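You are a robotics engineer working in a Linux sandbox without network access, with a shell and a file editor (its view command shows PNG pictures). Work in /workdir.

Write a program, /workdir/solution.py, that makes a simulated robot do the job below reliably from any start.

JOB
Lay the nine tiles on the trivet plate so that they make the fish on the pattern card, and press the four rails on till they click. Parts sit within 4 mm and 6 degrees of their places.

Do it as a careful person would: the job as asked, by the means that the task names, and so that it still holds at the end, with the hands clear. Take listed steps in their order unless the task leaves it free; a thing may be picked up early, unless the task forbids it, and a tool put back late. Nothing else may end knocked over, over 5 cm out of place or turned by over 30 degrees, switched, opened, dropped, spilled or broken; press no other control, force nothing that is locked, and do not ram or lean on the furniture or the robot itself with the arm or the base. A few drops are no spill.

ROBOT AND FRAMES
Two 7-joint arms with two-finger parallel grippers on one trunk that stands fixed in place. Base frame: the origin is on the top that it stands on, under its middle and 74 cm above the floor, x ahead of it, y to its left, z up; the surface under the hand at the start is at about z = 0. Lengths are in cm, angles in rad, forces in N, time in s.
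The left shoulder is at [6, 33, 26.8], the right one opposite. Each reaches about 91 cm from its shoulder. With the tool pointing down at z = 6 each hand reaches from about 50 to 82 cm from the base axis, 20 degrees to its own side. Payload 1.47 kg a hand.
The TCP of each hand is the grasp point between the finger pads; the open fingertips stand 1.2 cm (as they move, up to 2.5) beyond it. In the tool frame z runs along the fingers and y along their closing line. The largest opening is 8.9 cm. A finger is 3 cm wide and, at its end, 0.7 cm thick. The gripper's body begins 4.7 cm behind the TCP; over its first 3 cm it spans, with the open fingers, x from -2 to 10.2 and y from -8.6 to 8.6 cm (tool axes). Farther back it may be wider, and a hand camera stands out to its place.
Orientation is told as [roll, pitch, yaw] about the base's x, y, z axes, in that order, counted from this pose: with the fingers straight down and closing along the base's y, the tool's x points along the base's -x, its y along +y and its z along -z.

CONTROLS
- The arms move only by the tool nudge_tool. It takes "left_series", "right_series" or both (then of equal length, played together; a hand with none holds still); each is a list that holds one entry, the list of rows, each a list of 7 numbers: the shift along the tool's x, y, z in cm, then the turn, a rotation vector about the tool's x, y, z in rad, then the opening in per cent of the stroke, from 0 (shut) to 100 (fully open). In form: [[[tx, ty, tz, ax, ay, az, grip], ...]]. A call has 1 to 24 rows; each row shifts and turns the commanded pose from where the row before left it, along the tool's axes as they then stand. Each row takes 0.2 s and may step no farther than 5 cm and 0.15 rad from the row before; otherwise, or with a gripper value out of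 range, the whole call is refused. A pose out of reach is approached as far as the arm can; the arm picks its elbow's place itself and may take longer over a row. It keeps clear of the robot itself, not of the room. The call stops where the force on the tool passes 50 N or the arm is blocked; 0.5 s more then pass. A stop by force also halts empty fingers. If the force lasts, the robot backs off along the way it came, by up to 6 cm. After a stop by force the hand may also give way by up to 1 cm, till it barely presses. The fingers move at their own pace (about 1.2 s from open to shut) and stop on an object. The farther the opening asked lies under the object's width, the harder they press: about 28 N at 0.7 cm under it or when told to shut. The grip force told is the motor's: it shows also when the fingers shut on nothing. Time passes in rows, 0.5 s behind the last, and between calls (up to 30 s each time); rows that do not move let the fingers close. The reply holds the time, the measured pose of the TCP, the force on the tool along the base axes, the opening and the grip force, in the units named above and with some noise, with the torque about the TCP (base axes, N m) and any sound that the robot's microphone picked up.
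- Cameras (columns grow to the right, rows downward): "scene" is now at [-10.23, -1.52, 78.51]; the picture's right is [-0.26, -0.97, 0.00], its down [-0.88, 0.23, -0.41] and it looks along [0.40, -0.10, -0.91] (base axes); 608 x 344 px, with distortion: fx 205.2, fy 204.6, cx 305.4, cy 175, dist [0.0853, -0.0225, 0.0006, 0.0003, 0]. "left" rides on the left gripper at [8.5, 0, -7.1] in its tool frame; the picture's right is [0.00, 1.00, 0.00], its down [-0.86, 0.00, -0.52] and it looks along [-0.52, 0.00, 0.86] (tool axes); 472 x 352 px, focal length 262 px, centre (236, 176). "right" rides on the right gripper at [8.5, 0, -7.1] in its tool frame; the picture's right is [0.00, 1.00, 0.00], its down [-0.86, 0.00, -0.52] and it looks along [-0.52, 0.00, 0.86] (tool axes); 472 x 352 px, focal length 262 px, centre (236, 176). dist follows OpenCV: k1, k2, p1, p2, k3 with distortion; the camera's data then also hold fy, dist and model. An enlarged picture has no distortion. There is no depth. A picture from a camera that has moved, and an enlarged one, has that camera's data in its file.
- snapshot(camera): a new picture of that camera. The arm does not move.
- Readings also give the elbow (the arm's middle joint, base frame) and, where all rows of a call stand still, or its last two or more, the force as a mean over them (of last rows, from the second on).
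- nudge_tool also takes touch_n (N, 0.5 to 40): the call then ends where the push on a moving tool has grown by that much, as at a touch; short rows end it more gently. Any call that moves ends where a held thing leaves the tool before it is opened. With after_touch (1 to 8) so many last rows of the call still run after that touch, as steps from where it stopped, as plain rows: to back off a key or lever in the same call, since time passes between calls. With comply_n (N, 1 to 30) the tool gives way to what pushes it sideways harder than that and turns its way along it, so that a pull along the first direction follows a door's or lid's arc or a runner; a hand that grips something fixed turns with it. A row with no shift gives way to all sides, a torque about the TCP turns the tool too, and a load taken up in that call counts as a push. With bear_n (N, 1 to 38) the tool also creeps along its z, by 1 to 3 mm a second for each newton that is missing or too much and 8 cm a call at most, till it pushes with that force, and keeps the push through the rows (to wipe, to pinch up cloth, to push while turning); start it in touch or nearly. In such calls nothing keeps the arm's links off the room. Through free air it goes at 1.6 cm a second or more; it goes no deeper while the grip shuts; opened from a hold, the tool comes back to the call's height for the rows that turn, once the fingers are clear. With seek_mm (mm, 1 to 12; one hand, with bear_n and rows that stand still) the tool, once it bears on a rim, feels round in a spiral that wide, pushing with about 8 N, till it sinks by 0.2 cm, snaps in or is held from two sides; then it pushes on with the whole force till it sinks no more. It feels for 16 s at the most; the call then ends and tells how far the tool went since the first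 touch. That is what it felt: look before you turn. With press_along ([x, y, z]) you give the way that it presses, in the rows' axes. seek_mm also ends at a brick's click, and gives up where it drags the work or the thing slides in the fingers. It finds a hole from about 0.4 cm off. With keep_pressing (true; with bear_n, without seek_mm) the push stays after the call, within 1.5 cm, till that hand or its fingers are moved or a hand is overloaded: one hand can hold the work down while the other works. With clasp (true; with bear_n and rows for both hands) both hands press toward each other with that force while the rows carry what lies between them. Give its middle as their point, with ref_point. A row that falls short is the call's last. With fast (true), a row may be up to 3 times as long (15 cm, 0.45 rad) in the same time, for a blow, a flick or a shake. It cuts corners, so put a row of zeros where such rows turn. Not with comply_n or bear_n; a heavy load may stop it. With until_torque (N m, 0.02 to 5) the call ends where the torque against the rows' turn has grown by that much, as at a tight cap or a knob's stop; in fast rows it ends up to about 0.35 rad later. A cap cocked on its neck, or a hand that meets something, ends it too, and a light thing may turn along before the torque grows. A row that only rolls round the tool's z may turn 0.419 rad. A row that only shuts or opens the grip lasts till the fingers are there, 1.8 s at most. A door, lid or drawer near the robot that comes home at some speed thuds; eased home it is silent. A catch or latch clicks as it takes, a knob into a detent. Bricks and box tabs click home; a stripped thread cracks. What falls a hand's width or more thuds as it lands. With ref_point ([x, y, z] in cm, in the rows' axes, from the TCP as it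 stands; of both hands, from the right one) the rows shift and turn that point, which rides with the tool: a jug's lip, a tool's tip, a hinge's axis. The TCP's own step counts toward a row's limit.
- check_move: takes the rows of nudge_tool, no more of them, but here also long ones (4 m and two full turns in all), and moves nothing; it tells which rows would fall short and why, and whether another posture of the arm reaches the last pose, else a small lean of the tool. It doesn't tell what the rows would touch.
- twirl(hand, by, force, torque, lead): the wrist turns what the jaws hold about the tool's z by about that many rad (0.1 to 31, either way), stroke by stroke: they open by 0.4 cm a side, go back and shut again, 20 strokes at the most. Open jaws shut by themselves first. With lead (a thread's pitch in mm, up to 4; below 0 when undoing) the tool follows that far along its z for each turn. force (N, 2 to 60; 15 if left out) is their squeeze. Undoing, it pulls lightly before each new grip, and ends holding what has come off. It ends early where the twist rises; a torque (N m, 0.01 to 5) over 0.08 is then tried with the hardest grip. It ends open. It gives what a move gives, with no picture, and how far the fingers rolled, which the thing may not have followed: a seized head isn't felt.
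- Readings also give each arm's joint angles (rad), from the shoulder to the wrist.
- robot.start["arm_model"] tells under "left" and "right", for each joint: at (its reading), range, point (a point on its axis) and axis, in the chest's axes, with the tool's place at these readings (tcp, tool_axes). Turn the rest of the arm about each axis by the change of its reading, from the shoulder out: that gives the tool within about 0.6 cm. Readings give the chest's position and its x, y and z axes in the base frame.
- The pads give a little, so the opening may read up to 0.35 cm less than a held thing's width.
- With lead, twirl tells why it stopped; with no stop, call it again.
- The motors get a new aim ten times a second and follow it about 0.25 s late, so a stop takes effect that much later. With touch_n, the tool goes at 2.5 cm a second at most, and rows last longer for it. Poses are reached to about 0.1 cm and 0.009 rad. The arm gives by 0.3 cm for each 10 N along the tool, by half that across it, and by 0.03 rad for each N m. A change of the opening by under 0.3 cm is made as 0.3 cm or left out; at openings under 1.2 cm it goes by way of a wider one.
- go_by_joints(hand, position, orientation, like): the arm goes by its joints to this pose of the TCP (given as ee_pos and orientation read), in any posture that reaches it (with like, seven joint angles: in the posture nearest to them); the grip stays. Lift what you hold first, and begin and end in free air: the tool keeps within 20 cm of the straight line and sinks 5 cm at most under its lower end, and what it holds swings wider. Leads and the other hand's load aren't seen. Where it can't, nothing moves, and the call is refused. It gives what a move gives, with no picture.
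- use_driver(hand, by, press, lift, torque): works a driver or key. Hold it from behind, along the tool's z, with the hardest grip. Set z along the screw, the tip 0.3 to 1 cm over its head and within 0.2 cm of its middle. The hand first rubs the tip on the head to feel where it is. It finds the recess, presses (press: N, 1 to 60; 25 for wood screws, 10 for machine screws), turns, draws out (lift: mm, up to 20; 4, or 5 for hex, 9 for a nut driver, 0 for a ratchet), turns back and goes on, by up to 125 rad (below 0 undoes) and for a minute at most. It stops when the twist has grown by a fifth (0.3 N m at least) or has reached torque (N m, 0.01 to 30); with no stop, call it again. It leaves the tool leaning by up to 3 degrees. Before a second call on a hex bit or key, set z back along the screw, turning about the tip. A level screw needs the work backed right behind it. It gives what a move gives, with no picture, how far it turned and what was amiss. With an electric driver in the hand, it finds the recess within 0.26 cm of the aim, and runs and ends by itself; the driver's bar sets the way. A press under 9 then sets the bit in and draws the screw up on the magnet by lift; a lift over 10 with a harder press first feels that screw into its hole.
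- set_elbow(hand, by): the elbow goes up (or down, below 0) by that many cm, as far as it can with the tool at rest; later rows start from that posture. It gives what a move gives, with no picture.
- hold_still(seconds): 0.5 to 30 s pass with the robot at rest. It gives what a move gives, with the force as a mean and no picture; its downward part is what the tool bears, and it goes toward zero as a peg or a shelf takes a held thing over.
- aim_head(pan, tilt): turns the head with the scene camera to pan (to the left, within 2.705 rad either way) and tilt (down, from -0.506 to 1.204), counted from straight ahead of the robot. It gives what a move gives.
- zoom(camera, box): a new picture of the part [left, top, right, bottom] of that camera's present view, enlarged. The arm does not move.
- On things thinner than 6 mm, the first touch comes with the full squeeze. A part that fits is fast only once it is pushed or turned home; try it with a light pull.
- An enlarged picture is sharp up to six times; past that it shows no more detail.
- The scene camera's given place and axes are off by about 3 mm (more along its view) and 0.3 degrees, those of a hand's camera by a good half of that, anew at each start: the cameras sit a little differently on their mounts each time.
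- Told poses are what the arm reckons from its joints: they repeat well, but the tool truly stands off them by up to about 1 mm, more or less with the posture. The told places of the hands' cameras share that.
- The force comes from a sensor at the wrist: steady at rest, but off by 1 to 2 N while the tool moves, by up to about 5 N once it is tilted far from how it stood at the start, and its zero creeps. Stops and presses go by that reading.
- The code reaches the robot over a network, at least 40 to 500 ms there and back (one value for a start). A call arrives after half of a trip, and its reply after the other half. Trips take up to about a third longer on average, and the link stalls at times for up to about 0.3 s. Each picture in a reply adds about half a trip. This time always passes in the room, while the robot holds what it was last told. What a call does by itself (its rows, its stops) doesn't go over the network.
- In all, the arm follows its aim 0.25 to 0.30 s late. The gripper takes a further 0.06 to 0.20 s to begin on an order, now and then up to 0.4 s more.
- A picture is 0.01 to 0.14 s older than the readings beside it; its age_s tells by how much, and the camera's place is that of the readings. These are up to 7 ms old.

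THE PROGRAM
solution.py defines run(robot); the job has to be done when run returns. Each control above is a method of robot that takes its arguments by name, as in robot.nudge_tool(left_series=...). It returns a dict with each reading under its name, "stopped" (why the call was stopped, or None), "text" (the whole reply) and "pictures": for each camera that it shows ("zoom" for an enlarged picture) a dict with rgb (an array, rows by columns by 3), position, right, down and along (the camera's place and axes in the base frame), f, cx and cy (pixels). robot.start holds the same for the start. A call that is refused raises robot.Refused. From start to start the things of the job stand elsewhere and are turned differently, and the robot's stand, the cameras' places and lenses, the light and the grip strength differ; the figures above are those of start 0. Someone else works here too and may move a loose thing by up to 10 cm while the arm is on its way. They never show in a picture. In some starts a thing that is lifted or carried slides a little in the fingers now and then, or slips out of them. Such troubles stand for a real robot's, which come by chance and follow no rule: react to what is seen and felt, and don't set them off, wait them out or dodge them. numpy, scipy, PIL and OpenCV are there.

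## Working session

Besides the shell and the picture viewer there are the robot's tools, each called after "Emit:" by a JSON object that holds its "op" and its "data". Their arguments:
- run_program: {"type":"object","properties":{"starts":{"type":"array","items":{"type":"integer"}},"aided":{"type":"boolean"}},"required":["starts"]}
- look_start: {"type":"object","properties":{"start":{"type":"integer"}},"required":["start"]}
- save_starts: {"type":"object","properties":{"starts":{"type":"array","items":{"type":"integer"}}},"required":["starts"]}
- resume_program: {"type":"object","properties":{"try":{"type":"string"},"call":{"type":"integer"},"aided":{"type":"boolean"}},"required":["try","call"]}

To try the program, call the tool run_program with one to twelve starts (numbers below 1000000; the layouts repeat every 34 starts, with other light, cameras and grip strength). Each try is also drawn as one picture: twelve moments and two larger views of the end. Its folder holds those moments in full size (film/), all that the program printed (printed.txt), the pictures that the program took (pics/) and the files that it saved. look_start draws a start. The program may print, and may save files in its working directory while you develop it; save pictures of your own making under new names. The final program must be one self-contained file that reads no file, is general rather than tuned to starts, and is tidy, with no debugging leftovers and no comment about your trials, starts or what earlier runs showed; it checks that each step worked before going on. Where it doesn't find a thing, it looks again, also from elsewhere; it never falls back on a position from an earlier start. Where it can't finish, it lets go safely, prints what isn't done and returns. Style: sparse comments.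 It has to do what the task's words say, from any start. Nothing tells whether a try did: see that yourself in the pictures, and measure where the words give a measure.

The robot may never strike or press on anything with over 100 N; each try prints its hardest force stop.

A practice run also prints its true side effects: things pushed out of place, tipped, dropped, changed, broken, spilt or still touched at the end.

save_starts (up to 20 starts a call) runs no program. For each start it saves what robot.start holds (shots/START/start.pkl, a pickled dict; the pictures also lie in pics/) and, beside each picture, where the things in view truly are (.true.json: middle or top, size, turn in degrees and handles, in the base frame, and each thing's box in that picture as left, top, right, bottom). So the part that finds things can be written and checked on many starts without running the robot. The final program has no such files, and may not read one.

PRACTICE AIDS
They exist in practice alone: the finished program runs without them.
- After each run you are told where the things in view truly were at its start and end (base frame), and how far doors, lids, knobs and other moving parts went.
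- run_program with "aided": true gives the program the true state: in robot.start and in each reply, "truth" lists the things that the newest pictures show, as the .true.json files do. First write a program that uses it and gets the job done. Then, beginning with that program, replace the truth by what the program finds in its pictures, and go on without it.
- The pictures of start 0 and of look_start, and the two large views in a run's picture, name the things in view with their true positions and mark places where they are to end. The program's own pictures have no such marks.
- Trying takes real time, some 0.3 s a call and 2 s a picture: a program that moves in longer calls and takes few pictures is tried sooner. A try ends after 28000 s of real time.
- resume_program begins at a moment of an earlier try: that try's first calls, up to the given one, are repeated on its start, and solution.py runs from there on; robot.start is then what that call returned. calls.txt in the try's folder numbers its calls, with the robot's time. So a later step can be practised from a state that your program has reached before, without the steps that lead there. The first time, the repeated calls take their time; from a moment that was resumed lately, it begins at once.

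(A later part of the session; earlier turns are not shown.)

Emit:
{"op": "run_program", "data": {"starts": [77,84,119,121,113,116,46,118]}}

```text
start 77: the program ran to its end; ended at 1261 s after 713 calls; force stops 1, the hardest at 50 N; side effects: none; picture: runs/049_start77/film.png
truly, at the start (base frame, cm): trivet plate middle [41.5, -15.1, 1.0], turned -53.0 degrees; sgraffito tile middle [42.4, -51.8, 0.6], turned 33.0 degrees; sgraffito tile middle [11.0, -4.9, 0.6], turned 177.0 degrees; sgraffito tile middle [25.1, -5.9, 0.6], turned -62.0 degrees; sgraffito tile middle [54.5, -40.9, 0.6], turned 174.0 degrees; sgraffito tile middle [21.4, -20.0, 0.6], turned -48.0 degrees; sgraffito tile middle [59.6, -21.5, 0.6], turned 11.0 degrees; sgraffito tile middle [33.5, -38.5, 0.6], turned -12.0 degrees; sgraffito tile middle [9.5, 7.6, 0.6], turned 112.0 degrees; sgraffito tile middle [22.7, -34.9, 0.6], turned 117.0 degrees; long rail middle [23.5, 7.4, 0.6], turned -46.0 degrees; short rail middle [27.6, 12.4, 0.6], turned -124.0 degrees; long rail middle [49.0, -34.7, 0.6], turned -126.0 degrees; short rail middle [63.7, -38.5, 0.6], turned 37.0 degrees; pattern card middle [63.1, -2.5, 13.3], turned -44.0 degrees
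truly, at the end (base frame, cm): trivet plate middle [41.6, -15.1, 1.0], turned -53.0 degrees; sgraffito tile middle [41.1, -9.0, 1.5], turned -53.0 degrees; sgraffito tile middle [44.1, -13.1, 1.5], turned -53.0 degrees; sgraffito tile middle [47.1, -17.2, 1.5], turned -53.0 degrees; sgraffito tile middle [37.1, -12.0, 1.5], turned -53.0 degrees; sgraffito tile middle [40.1, -16.1, 1.5], turned -53.0 degrees; sgraffito tile middle [43.1, -20.2, 1.5], turned -53.0 degrees; sgraffito tile middle [33.1, -15.1, 1.5], turned -53.0 degrees; sgraffito tile middle [36.1, -19.2, 1.5], turned -53.0 degrees; sgraffito tile middle [39.1, -23.2, 1.5], turned -53.0 degrees; long rail middle [33.1, -21.5, 1.5], turned -53.0 degrees; short rail middle [34.9, -9.2, 1.5], turned -53.0 degrees; long rail middle [47.1, -10.9, 1.5], turned 127.0 degrees; short rail middle [45.4, -23.2, 1.5], turned -53.0 degrees
Not done: 1 of the rails are not pressed on.

start 84: the program ran to its end; ended at 2004 s after 978 calls; force stops 0; side effects: none; picture: runs/049_start84/film.png
truly, at the start (base frame, cm): trivet plate middle [38.9, 24.0, 1.0], turned -93.0 degrees; sgraffito tile middle [28.6, -15.1, 0.6], turned 89.0 degrees; sgraffito tile middle [16.7, 23.8, 0.6], turned -125.0 degrees; sgraffito tile middle [56.1, -9.7, 0.6], turned -23.0 degrees; sgraffito tile middle [21.3, 31.7, 0.6], turned 101.0 degrees; sgraffito tile middle [30.3, -2.9, 0.6], turned -108.0 degrees; sgraffito tile middle [18.1, 3.9, 0.6], turned -38.0 degrees; sgraffito tile middle [32.2, 49.1, 0.6], turned -84.0 degrees; long rail middle [39.2, 49.0, 0.6], turned 82.0 degrees; short rail middle [48.0, 48.0, 0.6], turned 155.0 degrees; long rail middle [40.2, -9.9, 0.6], turned -72.0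 degrees; short rail middle [49.6, -0.4, 0.6], turned 3.0 degrees; pattern card middle [65.3, 17.3, 13.3], turned -89.0 degrees
truly, at the end (base frame, cm): trivet plate middle [38.9, 24.1, 1.0], turned -93.0 degrees; sgraffito tile middle [42.6, 29.2, 1.5], turned -93.0 degrees; sgraffito tile middle [42.3, 24.1, 1.5], turned -94.0 degrees; sgraffito tile middle [42.0, 19.1, 1.5], turned -93.0 degrees; sgraffito tile middle [37.6, 29.4, 1.5], turned -93.0 degrees; sgraffito tile middle [37.3, 24.4, 1.5], turned -94.0 degrees; sgraffito tile middle [37.0, 19.3, 1.5], turned -93.0 degrees; sgraffito tile middle [32.6, 29.6, 1.5], turned -93.0 degrees; sgraffito tile middle [32.2, 24.6, 1.5], turned -93.0 degrees; sgraffito tile middle [32.0, 19.6, 1.5], turned -93.0 degrees; long rail middle [45.9, 23.8, 1.5], turned 87.0 degrees; short rail middle [37.6, 33.0, 1.5], turned 87.0 degrees; long rail middle [28.4, 24.7, 1.5], turned -93.0 degrees; short rail middle [36.7, 15.5, 1.5], turned -93.0 degrees
Setback: tile 2 is not in the fingers.
Setback: a short rail is not in the fingers.
Setback: a short rail is not where it was seen.
Setback: a short rail is not where it was seen.
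Setback: a short rail is not where it was seen.
Setback: a long rail is not where it was seen.
Setback: a long rail is not where it was seen.
Setback: a long rail is not in the fingers.
Not done: 1 of the rails are not pressed on.

start 119: the program ran to its end; ended at 1999 s after 996 calls; force stops 0; side effects: none; picture: runs/049_start119/film.png
truly, at the start (base frame, cm): trivet plate middle [30.5, -9.2, 1.0], turned -137.0 degrees; sgraffito tile middle [15.9, -20.7, 0.6], turned 38.0 degrees; sgraffito tile middle [12.6, 3.4, 0.6], turned -109.0 degrees; sgraffito tile middle [25.4, -26.2, 0.6], turned -105.0 degrees; sgraffito tile middle [45.8, -29.4, 0.6], turned -73.0 degrees; sgraffito tile middle [2.2, -18.8, 0.6], turned 66.0 degrees; sgraffito tile middle [59.2, -35.2, 0.6], turned 124.0 degrees; sgraffito tile middle [48.3, -41.3, 0.6], turned -118.0 degrees; sgraffito tile middle [-4.6, 11.8, 0.6], turned -156.0 degrees; sgraffito tile middle [35.8, 7.5, 0.6], turned 32.0 degrees; long rail middle [18.2, 12.5, 0.6], turned -45.0 degrees; short rail middle [29.9, 25.6, 0.6], turned 111.0 degrees; long rail middle [34.8, -41.0, 0.6], turned -53.0 degrees; short rail middle [56.7, -20.2, 0.6], turned -139.0 degrees; pattern card middle [55.5, 10.5, 13.3], turned -45.0 degrees
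truly, at the end (base frame, cm): trivet plate middle [30.6, -9.2, 1.0], turned -137.0 degrees; sgraffito tile middle [36.6, -7.9, 1.5], turned -136.0 degrees; sgraffito tile middle [32.8, -11.6, 1.5], turned -137.0 degrees; sgraffito tile middle [29.2, -15.1, 1.5], turned -137.0 degrees; sgraffito tile middle [33.1, -4.4, 1.5], turned -136.0 degrees; sgraffito tile middle [29.5, -7.8, 1.5], turned -137.0 degrees; sgraffito tile middle [25.8, -11.3, 1.5], turned -138.0 degrees; sgraffito tile middle [29.6, -0.8, 1.5], turned -136.0 degrees; sgraffito tile middle [26.0, -4.2, 1.5], turned -137.0 degrees; sgraffito tile middle [22.3, -7.6, 1.5], turned -136.0 degrees; long rail middle [23.3, -1.5, 1.5], turned 43.0 degrees; short rail middle [23.0, -13.9, 1.5], turned 43.0 degrees; long rail middle [35.3, -14.2, 1.5], turned 43.0 degrees; short rail middle [35.7, -1.9, 1.5], turned -136.0 degrees
Setback: a short rail is not where it was seen.
Setback: a short rail is not where it was seen.
Setback: a short rail is not in the fingers.
Setback: a short rail is not where it was seen.
Setback: a short rail does not sit on its pins.
Setback: a long rail does not go onto its pins.
The fish is laid and the four rails are pressed on.

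start 121: the program ran to its end; ended at 2528 s after 1584 calls; force stops 0; side effects: none; picture: runs/049_start121/film.png
truly, at the start (base frame, cm): trivet plate middle [40.4, -20.1, 1.0], turned 100.0 degrees; sgraffito tile middle [29.2, -41.5, 0.6], turned -152.0 degrees; sgraffito tile middle [19.1, -6.3, 0.6], turned -157.0 degrees; sgraffito tile middle [39.0, 20.6, 0.6], turned 83.0 degrees; sgraffito tile middle [32.9, -55.4, 0.6], turned 7.0 degrees; sgraffito tile middle [21.9, 7.9, 0.6], turned 19.0 degrees; sgraffito tile middle [17.6, -29.1, 0.6], turned -155.0 degrees; sgraffito tile middle [12.7, 19.7, 0.6], turned 154.0 degrees; sgraffito tile middle [48.0, -0.6, 0.6], turned -30.0 degrees; long rail middle [34.5, 2.5, 0.6], turned -65.0 degrees; short rail middle [56.9, 9.5, 0.6], turned 106.0 degrees; long rail middle [40.1, -43.2, 0.6], turned -90.0 degrees; short rail middle [53.0, -49.0, 0.6], turned 97.0 degrees; pattern card middle [64.9, -20.0, 13.3], turned -90.0 degrees
truly, at the end (base frame, cm): trivet plate middle [40.4, -20.1, 1.0], turned 100.0 degrees; sgraffito tile middle [38.2, -25.6, 1.5], turned 100.0 degrees; sgraffito tile middle [37.4, -20.7, 1.5], turned 100.0 degrees; sgraffito tile middle [36.5, -15.7, 1.5], turned 100.0 degrees; sgraffito tile middle [43.2, -24.8, 1.5], turned 100.0 degrees; sgraffito tile middle [42.4, -19.9, 1.5], turned 100.0 degrees; sgraffito tile middle [41.5, -14.9, 1.5], turned 100.0 degrees; sgraffito tile middle [48.2, -23.9, 1.5], turned 100.0 degrees; sgraffito tile middle [47.3, -19.0, 1.5], turned 100.0 degrees; sgraffito tile middle [46.4, -14.0, 1.5], turned 100.0 degrees; long rail middle [33.6, -21.3, 1.5], turned -80.0 degrees; short rail middle [40.7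, -11.2, 1.5], turned -80.0 degrees; long rail middle [28.4, -21.9, 1.2], turned -80.0 degrees; short rail middle [43.7, -28.4, 1.5], turned 100.0 degrees
Setback: a short rail does not sit on its pins.
Setback: a short rail does not sit on its pins.
Setback: a long rail is not where it was seen.
Setback: a long rail is not where it was seen.
Setback: a long rail is not where it was seen.
Setback: a long rail is not where it was seen.
Setback: a long rail is not where it was seen.
Setback: a long rail is not where it was seen.
Setback: a long rail is not where it was seen.
Setback: a long rail is not where it was seen.
Setback: a long rail is not where it was seen.
Setback: a long rail is not where it was seen.
Setback: a long rail is not where it was seen.
Setback: a long rail is not where it was seen.
Setback: a long rail is not where it was seen.
Setback: a long rail is not where it was seen.
Not done: 1 of the rails are not pressed on.

start 113: the program ran to its end; ended at 1312 s after 701 calls; force stops 0; side effects: none; picture: runs/049_start113/film.png
truly, at the start (base frame, cm): trivet plate middle [29.5, -11.9, 1.0], turned 2.0 degrees; sgraffito tile middle [35.2, -50.6, 0.6], turned -17.0 degrees; sgraffito tile middle [23.2, 20.4, 0.6], turned 115.0 degrees; sgraffito tile middle [34.7, 24.8, 0.6], turned -41.0 degrees; sgraffito tile middle [30.0, -40.8, 0.6], turned 88.0 degrees; sgraffito tile middle [34.6, 9.7, 0.6], turned -70.0 degrees; sgraffito tile middle [45.0, -19.5, 0.6], turned -154.0 degrees; sgraffito tile middle [10.5, -19.5, 0.6], turned -114.0 degrees; sgraffito tile middle [11.5, -1.7, 0.6], turned 46.0 degrees; sgraffito tile middle [34.6, 33.4, 0.6], turned -137.0 degrees; long rail middle [46.2, 5.5, 0.6],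 turned -88.0 degrees; short rail middle [54.5, 22.0, 0.6], turned 24.0 degrees; long rail middle [44.1, -37.6, 0.6], turned -82.0 degrees; short rail middle [55.8, -42.2, 0.6], turned 50.0 degrees; pattern card middle [61.6, -9.7, 13.3], turned -90.0 degrees
truly, at the end (base frame, cm): trivet plate middle [29.5, -11.9, 1.0], turned 2.0 degrees; sgraffito tile middle [24.3, -8.8, 1.5], turned 2.0 degrees; sgraffito tile middle [29.3, -8.8, 1.5], turned 2.0 degrees; sgraffito tile middle [34.4, -8.6, 1.5], turned 2.0 degrees; sgraffito tile middle [24.6, -13.9, 1.5], turned 1.0 degrees; sgraffito tile middle [29.6, -13.8, 1.5], turned 2.0 degrees; sgraffito tile middle [34.7, -13.6, 1.5], turned 2.0 degrees; sgraffito tile middle [24.7, -18.9, 1.5], turned 1.0 degrees; sgraffito tile middle [29.8, -18.8, 1.5], turned 2.0 degrees; sgraffito tile middle [34.8, -18.6, 1.5], turned 2.0 degrees; long rail middle [29.3, -5.0, 1.5], turned 2.0 degrees; short rail middle [38.3, -13.4, 1.5], turned 2.0 degrees; long rail middle [29.9, -22.4, 1.5], turned 2.0 degrees; short rail middle [20.9, -14.0, 1.5], turned -178.0 degrees
Setback: tile 4 is not in the fingers.
Setback: tile 6 is not in the fingers.
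Setback: tile 8 is not in the fingers.
Setback: a short rail does not sit on its pins.
Setback: a short rail does not sit on its pins.
Setback: a long rail is not where it was seen.
Setback: a long rail is not where it was seen.
Setback: there is no room to push tile 8.
Setback: there is no room to push tile 8.
Setback: there is no room to push tile 8.
Setback: there is no room to push tile 8.
Setback: there is no room to push tile 8.
Setback: there is no room to push tile 9.
Setback: there is no room to push tile 9.
Setback: there is no room to push tile 9.
Setback: there is no room to push tile 9.
Setback: there is no room to push tile 9.
Setback: there is no room to push tile 7.
Setback: there is no room to push tile 7.
Setback: there is no room to push tile 7.
Setback: there is no room to push tile 7.
Setback: there is no room to push tile 7.
Setback: there is no room to push tile 7.
Setback: a long rail is not where it was seen.
Setback: a long rail is not where it was seen.
Setback: a long rail is not where it was seen.
Setback: a long rail is not in the fingers.
The fish is laid and the four rails are pressed on.

start 116: the program ran to its end; ended at 1077 s after 625 calls; force stops 0; side effects: none; picture: runs/049_start116/film.png
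truly, at the start (base frame, cm): trivet plate middle [42.8, 15.6, 1.0], turned 45.0 degrees; sgraffito tile middle [25.0, 10.9, 0.6], turned 91.0 degrees; sgraffito tile middle [41.6, 39.6, 0.6], turned 38.0 degrees; sgraffito tile middle [52.5, 40.5, 0.6], turned -33.0 degrees; sgraffito tile middle [19.6, 3.4, 0.6], turned -34.0 degrees; sgraffito tile middle [41.7, 59.9, 0.6], turned -86.0 degrees; sgraffito tile middle [29.3, 33.4, 0.6], turned 72.0 degrees; sgraffito tile middle [15.2, 21.9, 0.6], turned -46.0 degrees; sgraffito tile middle [55.0, 56.4, 0.6], turned -139.0 degrees; sgraffito tile middle [55.2, 28.2, 0.6], turned 94.0 degrees; long rail middle [65.5, 49.0, 0.6], turned -144.0 degrees; short rail middle [74.1, 26.8, 0.6], turned -174.0 degrees; long rail middle [22.1, -3.1, 0.6], turned -134.0 degrees; short rail middle [24.8, -11.6, 0.6], turned -22.0 degrees; pattern card middle [57.5, -5.1, 13.3], turned -132.0 degrees
truly, at the end (base frame, cm): trivet plate middle [42.9, 15.6, 1.0], turned 44.0 degrees; sgraffito tile middle [37.0, 14.4, 1.5], turned 45.0 degrees; sgraffito tile middle [40.6, 17.9, 1.5], turned 44.0 degrees; sgraffito tile middle [44.2, 21.4, 1.5], turned 44.0 degrees; sgraffito tile middle [40.5, 10.8, 1.5], turned 45.0 degrees; sgraffito tile middle [44.1, 14.3, 1.5], turned 44.0 degrees; sgraffito tile middle [47.7, 17.8, 1.5], turned 44.0 degrees; sgraffito tile middle [44.1, 7.3, 1.5], turned 45.0 degrees; sgraffito tile middle [47.7, 10.8, 1.5], turned 44.0 degrees; sgraffito tile middle [51.3, 14.3, 1.5], turned 44.0 degrees; long rail middle [50.3, 8.1, 1.5], turned -136.0 degrees; short rail middle [50.4, 20.5, 1.5], turned 45.0 degrees; long rail middle [38.0, 20.6, 1.5], turned -135.0 degrees; short rail middle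 [37.9, 8.2, 1.5], turned 44.0 degrees
Setback: tile 9 is not in the fingers.
The fish is laid and the four rails are pressed on.

start 46: the program ran to its end; ended at 1469 s after 864 calls; force stops 0; side effects: none; picture: runs/049_start46/film.png
truly, at the start (base frame, cm): trivet plate middle [36.0, 17.9, 1.0], turned 51.0 degrees; sgraffito tile middle [22.3, 34.2, 0.6], turned -102.0 degrees; sgraffito tile middle [66.6, 29.5, 0.6], turned -170.0 degrees; sgraffito tile middle [-3.3, 23.5, 0.6], turned 113.0 degrees; sgraffito tile middle [44.5, 41.5, 0.6], turned -49.0 degrees; sgraffito tile middle [24.8, -15.6, 0.6], turned -6.0 degrees; sgraffito tile middle [17.9, 9.6, 0.6], turned -179.0 degrees; sgraffito tile middle [41.6, 50.5, 0.6], turned 65.0 degrees; long rail middle [52.7, 33.0, 0.6], turned -166.0 degrees; short rail middle [65.2, 43.7, 0.6], turned -130.0 degrees; long rail middle [19.4, -0.3, 0.6], turned -123.0 degrees; short rail middle [18.6, -9.6, 0.6], turned 136.0 degrees; pattern card middle [54.4, -2.3, 13.3], turned -136.0 degrees
truly, at the end (base frame, cm): trivet plate middle [35.9, 17.8, 1.0], turned 51.0 degrees; sgraffito tile middle [30.2, 15.8, 1.5], turned 51.0 degrees; sgraffito tile middle [33.3, 19.7, 1.5], turned 51.0 degrees; sgraffito tile middle [36.5, 23.6, 1.5], turned 51.0 degrees; sgraffito tile middle [34.0, 12.6, 1.5], turned 51.0 degrees; sgraffito tile middle [37.2, 16.5, 1.5], turned 51.0 degrees; sgraffito tile middle [40.3, 20.4, 1.5], turned 51.0 degrees; sgraffito tile middle [37.9, 9.4, 1.5], turned 51.0 degrees; sgraffito tile middle [41.1, 13.3, 1.5], turned 51.0 degrees; sgraffito tile middle [44.2, 17.2, 1.5], turned 51.0 degrees; long rail middle [30.5, 22.1, 1.5], turned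 -129.0 degrees; short rail middle [44.9, 25.3, 1.1], turned 52.0 degrees; long rail middle [44.1, 11.1, 1.5], turned -129.0 degrees; short rail middle [31.8, 9.8, 1.5], turned -130.0 degrees
Setback: tile 2 is not in the fingers.
Setback: a short rail is not where it was seen.
Setback: a short rail is not where it was seen.
Setback: no way was found to bring a short rail to its place.
Setback: no way was found to bring a short rail to its place.
Setback: no way was found to bring a short rail to its place.
Setback: no way was found to bring a short rail to its place.
Setback: no way was found to bring a short rail to its place.
Setback: no way was found to bring a short rail to its place.
Setback: no way was found to bring a short rail to its place.
Setback: no way was found to bring a short rail to its place.
Setback: no way was found to bring a short rail to its place.
Setback: no way was found to bring a short rail to its place.
Setback: a short rail does not sit on its pins.
Not done: 1 of the rails are not pressed on.

start 118: the program ran to its end; ended at 1670 s after 950 calls; force stops 2, the hardest at 50 N; side effects: none; picture: runs/049_start118/film.png
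truly, at the start (base frame, cm): trivet plate middle [38.9, 24.0, 1.0], turned -93.0 degrees; sgraffito tile middle [28.6, -15.1, 0.6], turned 89.0 degrees; sgraffito tile middle [16.7, 23.8, 0.6], turned -125.0 degrees; sgraffito tile middle [56.1, -9.7, 0.6], turned -23.0 degrees; sgraffito tile middle [21.3, 31.7, 0.6], turned 101.0 degrees; sgraffito tile middle [30.3, -2.9, 0.6], turned -108.0 degrees; sgraffito tile middle [18.1, 3.9, 0.6], turned -38.0 degrees; sgraffito tile middle [32.2, 49.1, 0.6], turned -84.0 degrees; long rail middle [39.2, 49.0, 0.6], turned 82.0 degrees; short rail middle [48.0, 48.0, 0.6], turned 155.0 degrees; long rail middle [40.2, -9.9, 0.6], turned -72.0 degrees; short rail middle [49.6, -0.4, 0.6], turned 3.0 degrees; pattern card middle [65.3, 17.3, 13.3], turned -89.0 degrees
truly, at the end (base frame, cm): trivet plate middle [38.9, 23.7, 1.0], turned -93.0 degrees; sgraffito tile middle [42.5, 28.5, 1.5], turned -93.0 degrees; sgraffito tile middle [42.2, 23.6, 1.5], turned -93.0 degrees; sgraffito tile middle [41.9, 18.6, 1.5], turned -93.0 degrees; sgraffito tile middle [37.5, 28.9, 1.5], turned -93.0 degrees; sgraffito tile middle [37.2, 23.9, 1.5], turned -93.0 degrees; sgraffito tile middle [36.9, 18.9, 1.5], turned -93.0 degrees; sgraffito tile middle [32.4, 29.1, 1.5], turned -92.0 degrees; sgraffito tile middle [32.2, 24.1, 1.5], turned -93.0 degrees; sgraffito tile middle [31.8, 19.1, 1.5], turned -93.0 degrees; long rail middle [45.9, 23.4, 1.5], turned 87.0 degrees; short rail middle [37.6, 32.6, 1.5], turned -93.0 degrees; long rail middle [28.4, 24.2, 1.5], turned -93.0 degrees; short rail middle [36.7, 15.1, 1.5], turned 87.0 degrees
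Setback: a short rail is not in the fingers.
Setback: a long rail is not where it was seen.
Setback: a long rail is not where it was seen.
Setback: a long rail is not where it was seen.
Setback: a long rail is not where it was seen.
Setback: there is no room to push tile 9.
Setback: there is no room to push tile 9.
Setback: there is no room to push tile 9.
Setback: there is no room to push tile 9.
Setback: there is no room to push tile 9.
Setback: there is no room to push tile 9.
Setback: there is no room to push tile 7.
Setback: there is no room to push tile 7.
Setback: there is no room to push tile 7.
Setback: there is no room to push tile 7.
Setback: there is no room to push tile 7.
Setback: there is no room to push tile 7.
Setback: a long rail is not where it was seen.
Setback: a long rail is not where it was seen.
Setback: a long rail is not where it was seen.
Setback: a long rail is not where it was seen.
Not done: 1 of the rails are not pressed on.
```

```bash
cd /workdir; for s in 77 84 118; do echo "== $s"; sed -n '/MISPLACE/,$p' runs/049_start$s/dev.log | grep -E "PRY|TURNED|TIPPING|SWEEP|STOPPED|SETBACK|MISPLACE|found|press (8|36)|heard|DRAG" | grep -v "no room to push" | sed 's/DEV //; s/  */ /g' | cut -c1-210 | uniq; done
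```

```text
== 77
MISPLACE found 9 0.5 503.6
press 8 0.0 -0.01 [-1.8, -2.4, 7.7] None
press 36 0.0 -0.02 [-1.2, -1.1, 34.8] None
PRY [-8.75 0. 1.57079633] right [-1.11 1.97] None
DRAG a short rail [-5.1 2.1] left 8.1 [ 0.03 0. -1. ]
TURNED True [12.3 -0. 1.5] 1.2 
press 8 0.12 0.1 [-0.5, -1.9, 7.1] None
heard snap nudge_tool 740.6
press 8 0.13 0.11 [-1.5, -0.5, 8.4] None
heard snap nudge_tool 847.0
press 8 0.11 0.1 [-1.1, -1.8, 7.9] None
heard snap nudge_tool 957.1
MISPLACE found 12 0.5 1034.5
press 8 0.0 0.0 [-1.7, 2.3, 9.0] None
press 36 0.0 0.01 [-0.4, 1.4, 34.4] None
STOPPED nudge_tool 1094.4 stopped in row 3 (left hand): the force on the tool passed its limit at 50 N (the readings are from after the stop); the ['run', 'work', 'press_rail', 'shift', 'glide', 'nudge']
PRY [ 0. -8.75 0. ] left [-1.68 2.06] None
PRY [ 0. -8.75 0. ] left [-1.57 2.08] None
PRY [ 0. -8.75 0. ] left [-1.48 2.04] None
PRY [ 0. -8.75 0. ] left [-1.47 2.01] None
DRAG a long rail [-5.5 0. ] left 8.5 [-0.09 0. -1. ]
PRY [ 0. -8.75 0. ] left [-1.67 2.02] None
DRAG a long rail [-5.5 0. ] left 8.9 [ 0. 0. -1.]
PRY [ 0. -8.75 0. ] left [-1.78 2.07] None
DRAG a long rail [-5.5 0. ] left 8.5 [-0.09 0. -1. ]
== 84
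MISPLACE found 10 0.35 633.0
press 8 -0.02 -0.03 [-0.8, 1.7, 7.1] None
press 36 -0.02 -0.04 [-1.6, 2.1, 34.8] None
DRAG a short rail [-3.9 -3.9] right 8.4 [ 0. 0. -1.]
PRY [8.75 0. 1.57079633] right [-0.58 1.68] None
PRY [8.75 0. 1.57079633] right [-0.79 1.73] None
SETBACK a short rail is not where it was seen 806.5 
SWEEP [8.75 0. 1.57079633] right 9.6
found a short rail [36.9 15.5 1.2] [0. 0.] 
press 8 -0.03 -0.02 [-1.9, -2.4, 8.6] None
press 36 -0.03 -0.03 [-1.8, -2.5, 33.3] None
PRY [8.75 0. 1.57079633] right [-0.6 1.66] None
PRY [8.75 0. 1.57079633] right [-0.73 1.88] None
SETBACK a short rail is not where it was seen 945.8 
found a short rail [36.7 15.6 2.6] [0. 0.] 
DRAG a short rail [-3.9 -3.9] right 9.8 [ 0. 0. -1.]
SETBACK a short rail is not where it was seen 1010.4 
SWEEP [8.75 0. 1.57079633] right 9.6
found a short rail [36.9 15.6 1.2] [0. 0.] 
press 8 -0.02 -0.02 [-3.5, -2.6, 8.9] None
press 36 -0.02 -0.03 [-2.6, -2.0, 33.8] None
PRY [8.75 0. 1.57079633] right [-0.62 1.65] None
PRY [8.75 0. 1.57079633] right [-0.69 1.7 ] None
DRAG a short rail [-3.9 -3.9] right 9.8 [ 0.01 0. -1. ]
TURNED True [12.4 0. -1.6] 1.2 
press 8 0.11 0.09 [-3.4, -2.4, 7.1] None
heard snap nudge_tool 1271.2
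press 8 0.12 0.11 [-0.8, 0.6, 6.4] None
heard snap nudge_tool 1406.0
MISPLACE found 12 0.35 1502.0
press 8 -0.02 -0.02 [-1.8, -0.7, 8.4] None
press 36 -0.02 -0.04 [-3.2, -3.9, 35.8] None
PRY [ 0. -8.75 0. ] right [-1.1 2.09] None
DRAG a long rail [-3.9 3.9] right 5.1 [ 0.11 0. -0.99]
SETBACK a long rail is not where it was seen 1638.3 
found a long rail [28.5 24.9 1.2] [0. 0.] 
press 8 -0.02 -0.05 [-1.5, 0.6, 7.1] None
press 36 -0.02 -0.07 [-1.7, 0.8, 32.6] None
PRY [ 0. -8.75 0. ] right [-1.09 2.03] None
DRAG a long rail [-5.1 2.1] right 5.6 [-0.1 -0. -0.99]
SETBACK a long rail is not where it was seen 1729.3 
SWEEP [ 0. -8.75 0. ] right 7.7
found a long rail [28.6 24.9 1.2] [0. 0.] 
press 8 -0.02 -0.03 [-3.5, -2.4, 8.2] None
press 36 -0.02 -0.04 [-2.7, -0.5, 34.0] None
PRY [ 0. -8.75 0. ] right [-1.18 2.06] None
PRY [ 0. -8.75 0. ] right [-1.13 2.09] None
DRAG a long rail [-5.1 2.1] right 5.6 [-0.1 -0. -0.99]
PRY [ 0. -8.75 0. ] right [-1.24 2.08] None
DRAG a long rail [-5.1 2.1] right 5.6 [-0.1 -0. -1. ]
PRY [ 0. -8.75 0. ] right [-1.15 2.06] None
DRAG a long rail [-5.1 2.1] right 5.6 [-0.11 -0. -0.99]
SETBACK a long rail is not in the fingers 1944.0 
found a long rail [28.6 24.9 1.2] [0. 0.] 
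press 8 -0.02 -0.03 [-3.1, -3.3, 8.3] None
press 36 -0.02 -0.04 [-1.6, 0.7, 32.2] None
== 118
MISPLACE found 9 0.5 471.2
DRAG a short rail [-1.4 1.4] left 8.4 [ 0. 0. -1.]
press 8 -0.02 -0.03 [-3.5, 0.3, 8.5] None
press 36 -0.02 -0.04 [-3.9, 0.7, 35.4] None
STOPPED nudge_tool 574.3 stopped in row 1 (left hand): the force on the tool passed its limit at 50 N (the readings are from after the stop); the ['run', 'work', 'press_rail', 'shift', 'glide', 'nudge']
PRY [-8.75 0. 1.57079633] left [-0.83 2.13] None
PRY [-8.75 0. 1.57079633] left [-0.74 2.09] None
PRY [-8.75 0. 1.57079633] left [-0.64 2.04] None
PRY [-8.75 0. 1.57079633] left [-0.82 2.14] None
PRY [-8.75 0. 1.57079633] left [-0.68 2.01] None
PRY [-8.75 0. 1.57079633] left [-0.75 2.01] None
DRAG a short rail [-2.1 5.1] left 9.8 [-0.03 -0. -1. ]
TURNED True [12.8 -0.1 -1.6] 1.2 
press 8 0.1 0.06 [-2.4, 0.4, 7.6] None
heard snap nudge_tool 802.6
press 8 0.09 0.07 [-2.2, 0.6, 7.2] None
heard snap nudge_tool 902.2
press 8 0.08 0.07 [-2.0, 1.2, 6.7] None
heard snap nudge_tool 952.7
MISPLACE found 12 0.35 982.4
press 8 0.02 0.02 [-1.7, -4.8, 8.8] None
press 36 0.02 0.01 [-0.9, -3.1, 35.5] None
PRY [ 0. -8.75 0. ] right [-1.41 2.03] None
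DRAG a long rail [-5.1 2.1] right 6.0 [-0.11 -0. -0.99]
PRY [ 0. -8.75 0. ] right [-1.66 2.09] None
DRAG a long rail [-5.1 2.1] right 5.9 [-0.11 -0. -0.99]
SETBACK a long rail is not where it was seen 1097.3 
found a long rail [28.4 25. 1.2] [0. 0.] 
DRAG a long rail [-5.1 2.1] right 3.1 [ 0. 0. -1.]
SETBACK a long rail is not where it was seen 1117.5 
SWEEP [ 0. -8.75 0. ] right 8.0
found a long rail [28.4 25. 1.2] [0. 0.] 
DRAG a long rail [-5.1 2.1] right 5.4 [ 0. 0. -1.]
SETBACK a long rail is not where it was seen 1161.6 
found a long rail [28.4 24.9 1.2] [0. 0.] 
press 8 0.02 0.01 [-0.6, -2.8, 8.1] None
press 36 0.02 0.0 [-0.1, -1.7, 34.2] None
SWEEP [ 0. -8.75 0. ] right 7.9
found a long rail [28.4 24.9 1.2] [0. 0.] 
DRAG a long rail [-5.1 2.1] right 5.6 [-0.3 -0.02 -0.96]
press 8 0.03 0.02 [0.1, -2.8, 8.4] None
press 36 0.03 0.0 [-0.7, -2.0, 35.0] None
STOPPED nudge_tool 1276.5 stopped in row 3 (right hand): the force on the tool passed its limit at 50 N (the readings are from after the stop); th ['run', 'work', 'press_rail', 'shift', 'glide', 'nudge']
DRAG a long rail [-3.9 3.9] right 5.6 [-0.07 -0.29 -0.95]
PRY [ 0. -8.75 0. ] right [-1.37 2.07] None
found a long rail [28.3 24. 1.2] [0. 0.] 
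press 8 0.01 0.01 [0.5, -3.5, 8.8] None
press 36 0.01 0.0 [-0.3, -2.4, 35.2] None
PRY [ 0. -8.75 0. ] right [-1.58 2.04] None
DRAG a long rail [-5.1 2.1] right 6.0 [ 0.11 0. -0.99]
DRAG a long rail [-3.9 3.9] right 6.6 [-0.15 -0. -0.99]
SETBACK a long rail is not where it was seen 1371.7 
found a long rail [28.4 25. 1.2] [0. 0.] 
DRAG a long rail [-3.9 3.9] right 5.6 [-0.3 -0.02 -0.96]
DRAG a long rail [-3.5 0. ] right 9.1 [-0.03 0. -1. ]
DRAG a long rail [-3.9 3.9] right 5.7 [ 0.16 0. -0.99]
SETBACK a long rail is not where it was seen 1399.2 
SWEEP [ 0. -8.75 0. ] right 8.0
found a long rail [28.4 25. 1.2] [0. 0.] 
DRAG a long rail [-5.1 2.1] right 5.6 [-0.3 -0.02 -0.96]
DRAG a long rail [-3.5 0. ] right 9.1 [-0.03 0. -1. ]
press 8 0.01 0.0 [0.6, -1.3, 8.3] None
press 36 0.01 -0.01 [0.3, -1.5, 33.8] None
PRY [ 0. -8.75 0. ] right [-1.64 2.05] None
DRAG a long rail [-5.1 2.1] right 5.9 [-0.11 -0. -0.99]
DRAG a long rail [-3.9 3.9] right 5.3 [ 0.14 0. -0.99]
PRY [ 0. -8.75 0. ] right [-1.45 2.12] None
DRAG a long rail [-5.1 2.1] right 6.0 [-0.1 -0. -1. ]
DRAG a long rail [-3.9 3.9] right 6.7 [ 0.17 0. -0.99]
DRAG a long rail [-3.9 3.9] right 4.3 [ 0.05 0. -1. ]
SETBACK a long rail is not where it was seen 1543.5 
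found a long rail [28.4 25. 1.2] [0. 0.] 
DRAG a long rail [-5.1 2.1] right 5.6 [-0.3 -0.02 -0.96]
DRAG a long rail [-3.5 0. ] right 9.2 [-0.04 0. -1. ]
press 8 0.01 0.01 [0.0, -2.0, 8.2] None
press 36 0.01 0.0 [-0.1, -2.4, 35.3] None
DRAG a long rail [-3.9 3.9] right 5.7 [-0.06 -0.29 -0.95]
DRAG a long rail [-3.9 3.9] right 5.8 [-0.04 0. -1. ]
SETBACK a long rail is not where it was seen 1604.6 
found a long rail [28.4 25. 1.2] [0. 0.] 
DRAG a long rail [-5.1 2.1] right 5.6 [-0.3 -0.02 -0.96]
SETBACK a long rail is not where it was seen 1625.2 
SWEEP [ 0. -8.75 0. ] right 7.9
found a long rail [28.4 25. 1.2] [0. 0.] 
```

```bash
cd /workdir && cat dev/pics.py; sed -n '/MISPLACE found 12/,$p' runs/049_start84/dev.log | sed 's/DEV //; s/  */ /g' | cut -c1-170 | sed -n 8,50p; python dev/pics.py runs/049_start84 1570 1740
```

```text
import sys,glob
d=sys.argv[1]
pics=[f.split('/')[-1] for f in sorted(glob.glob(d+'/pics/*.png'),key=lambda f:int(f.split('/')[-1].split('_')[0])) if '/000_' not in f]
calls=[l.split() for l in open(d+'/calls.txt') if 'snapshot' in l or 'zoom' in l]
lo,hi=(float(sys.argv[2]),float(sys.argv[3])) if len(sys.argv)>2 else (0,1e9)
print(len(pics),len(calls))
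for p,c in zip(pics,calls):
    if lo<=float(c[1])<=hi: print(p,c[0],c[1])
refind [ 0.02 -0.05 0. ] 0.0 [0. 0.]
gripped 2.12 27.1 [ 0.04 -0.01 0.09] depth 0.81
plan a long rail [27. 0. 1.2] ('right', 1.1, 7.8, 0) t 1540.5
refind [-0.04 0.03 0. ] 0.0 [0. 0.]
gripped 2.08 21.4 [ 0.09 -0.01 0.01] depth 0.69
plate [-0.1 0.5 0.1] [25. 0.] 18 -0.04
held 0.56 [-0.08 -0.01 0. ] [-0.2 -0.4 0.2] [ 1.2 -0.2]
lowered 1.2 0.1 0 0 [-1.5, 1.7, -1.2]
plate [-0.1 -0.2 0. ] [25. 0.] 18 -0.04
held 1.0 [-0.03 0.06 0. ] [ 0.1 0.2 -0.2] [-0.6 0.1]
lowered 0.66 0.1 0.07 0 [-0.8, 0.2, 0.7]
plate [ 0.4 -0.2 -0.1] [0. 0.] 44 -0.06
strays 0:[-1.8 1.3] 3:[-1.2 1.9] 5:[-1.2 1.2] 6:[-0.6 2.4] 4:[-1.3 1.5] 8:[-1.2 1.5] 2:[-1.8 0.7] 7:[-1. 1.3] 1:[-1.9 1.1]
chart 0:[-2.5 1.3 0. ] 3:[-1.9 1.3 -0. ] 5:[-0.8 0.5 0.1] 6:[-1.4 1.2 -0. ] 4:[-1.4 0.9 -0.9] None:[-0. -1.2 -0.2] 8:[-0.7 0.3 0. ] None:[-0.5 -0.9 0.5] None:[-0.3 0.1 0.
press 8 -0.02 -0.02 [-1.8, -0.7, 8.4] None
press 16 -0.02 -0.03 [-3.1, -3.7, 14.9] None
press 24 -0.02 -0.03 [-2.8, -1.5, 21.4] None
press 30 -0.02 -0.03 [-3.2, -4.4, 29.5] None
press 36 -0.02 -0.04 [-3.2, -3.9, 35.8] None
plate [-0.1 -0.3 0. ] [0. 0.] 44 -0.05
BARE a long rail [ 0. -8.75 3.14159265]
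strays 0:[-1.8 1.4] 3:[-1.2 1.9] 5:[-1.1 1.1] 6:[-0.6 2.4] 4:[-1.3 1.5] 8:[-1.2 1.5] 2:[-2. 0.7] 7:[-1. 1.3] 1:[-1.9 1.1]
chart 0:[-2.5 1.4 -0. ] 3:[-1.9 1.3 -0. ] 5:[-0.7 0.5 0.2] 6:[-1.4 1.2 -0.1] 4:[-1.4 0.9 -0.9] None:[ 0.1 -1.3 -0.2] 8:[-0.7 0.3 0.1] None:[-0.6 -0.9 0.5] None:[-0.3 0.1 
PRY [ 0. -8.75 0. ] right [-1.1 2.09] None
plate [-0.3 0.1 0. ] [0. 0.] 44 0.0
BARE a long rail [ 0. -8.75 0. ]
chart 0:[-2.5 1.5 0. ] 3:[-2. 1.2 0.1] 5:[-0.9 0.5 0.1] 6:[-1.4 1. -0. ] 4:[-1.4 0.8 -0.9] 8:[-0.7 0.3 0.1] None:[-0.5 -0.7 0.6] None:[0.1 0.2 0.3] 2:[-1.5 0.7 0.1] 7:[-1
plan a long rail [28.3 24.7 1.3] None t 1630.2
DRAG a long rail [-3.9 3.9] right 5.1 [ 0.11 0. -0.99]
Setback: a long rail is not where it was seen.
SETBACK a long rail is not where it was seen 1638.3 
found a long rail [28.5 24.9 1.2] [0. 0.] 
head survey 13 True lacks [] [0, 1, 0, 1]
plate [ 0.2 -0.7 0. ] [0. 0.] 44 -0.01
strays 0:[-2. 1.4] 3:[-1.5 1.7] 5:[-1.6 1. ] 6:[-1. 2.1] 4:[-1.5 1.3] 8:[-1.6 1.4] 2:[-2.2 0.6] 7:[-1.3 1.2] 1:[-2.1 1. ]
chart 0:[-2.5 1.6 -0.1] 3:[-1.9 1.3 -0.1] 5:[-0.8 0.5 0.1] 6:[-1.4 1. 0. ] 4:[-1.4 0.9 -0.9] 8:[-0.9 0.3 0.1] None:[-0.6 -0.8 0.5] None:[-0.1 -0.2 -0.1] 2:[-1.5 0.7 0. ] 
press 8 -0.02 -0.05 [-1.5, 0.6, 7.1] None
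press 16 -0.02 -0.06 [-2.8, -1.8, 14.6] None
press 24 -0.02 -0.06 [-2.7, -2.3, 22.3] None
press 30 -0.02 -0.06 [-2.2, -0.4, 27.5] None
press 36 -0.02 -0.07 [-1.7, 0.8, 32.6] None
plate [ 0.1 0.6 -0. ] [0. 0.] 44 -0.02
BARE a long rail [ 0. -8.75 0. ]
178 178
839_right.png 778 1576.9
854_right.png 792 1605.4
865_right.png 803 1630.6
868_right.png 806 1638.7
871_right.png 809 1643.1
876_scene.png 814 1653.7
877_zoom.png 815 1654.3
880_right.png 818 1660.4
894_right.png 832 1689.2
905_right.png 843 1713.7
908_right.png 846 1723.6
911_right.png 849 1729.7
```

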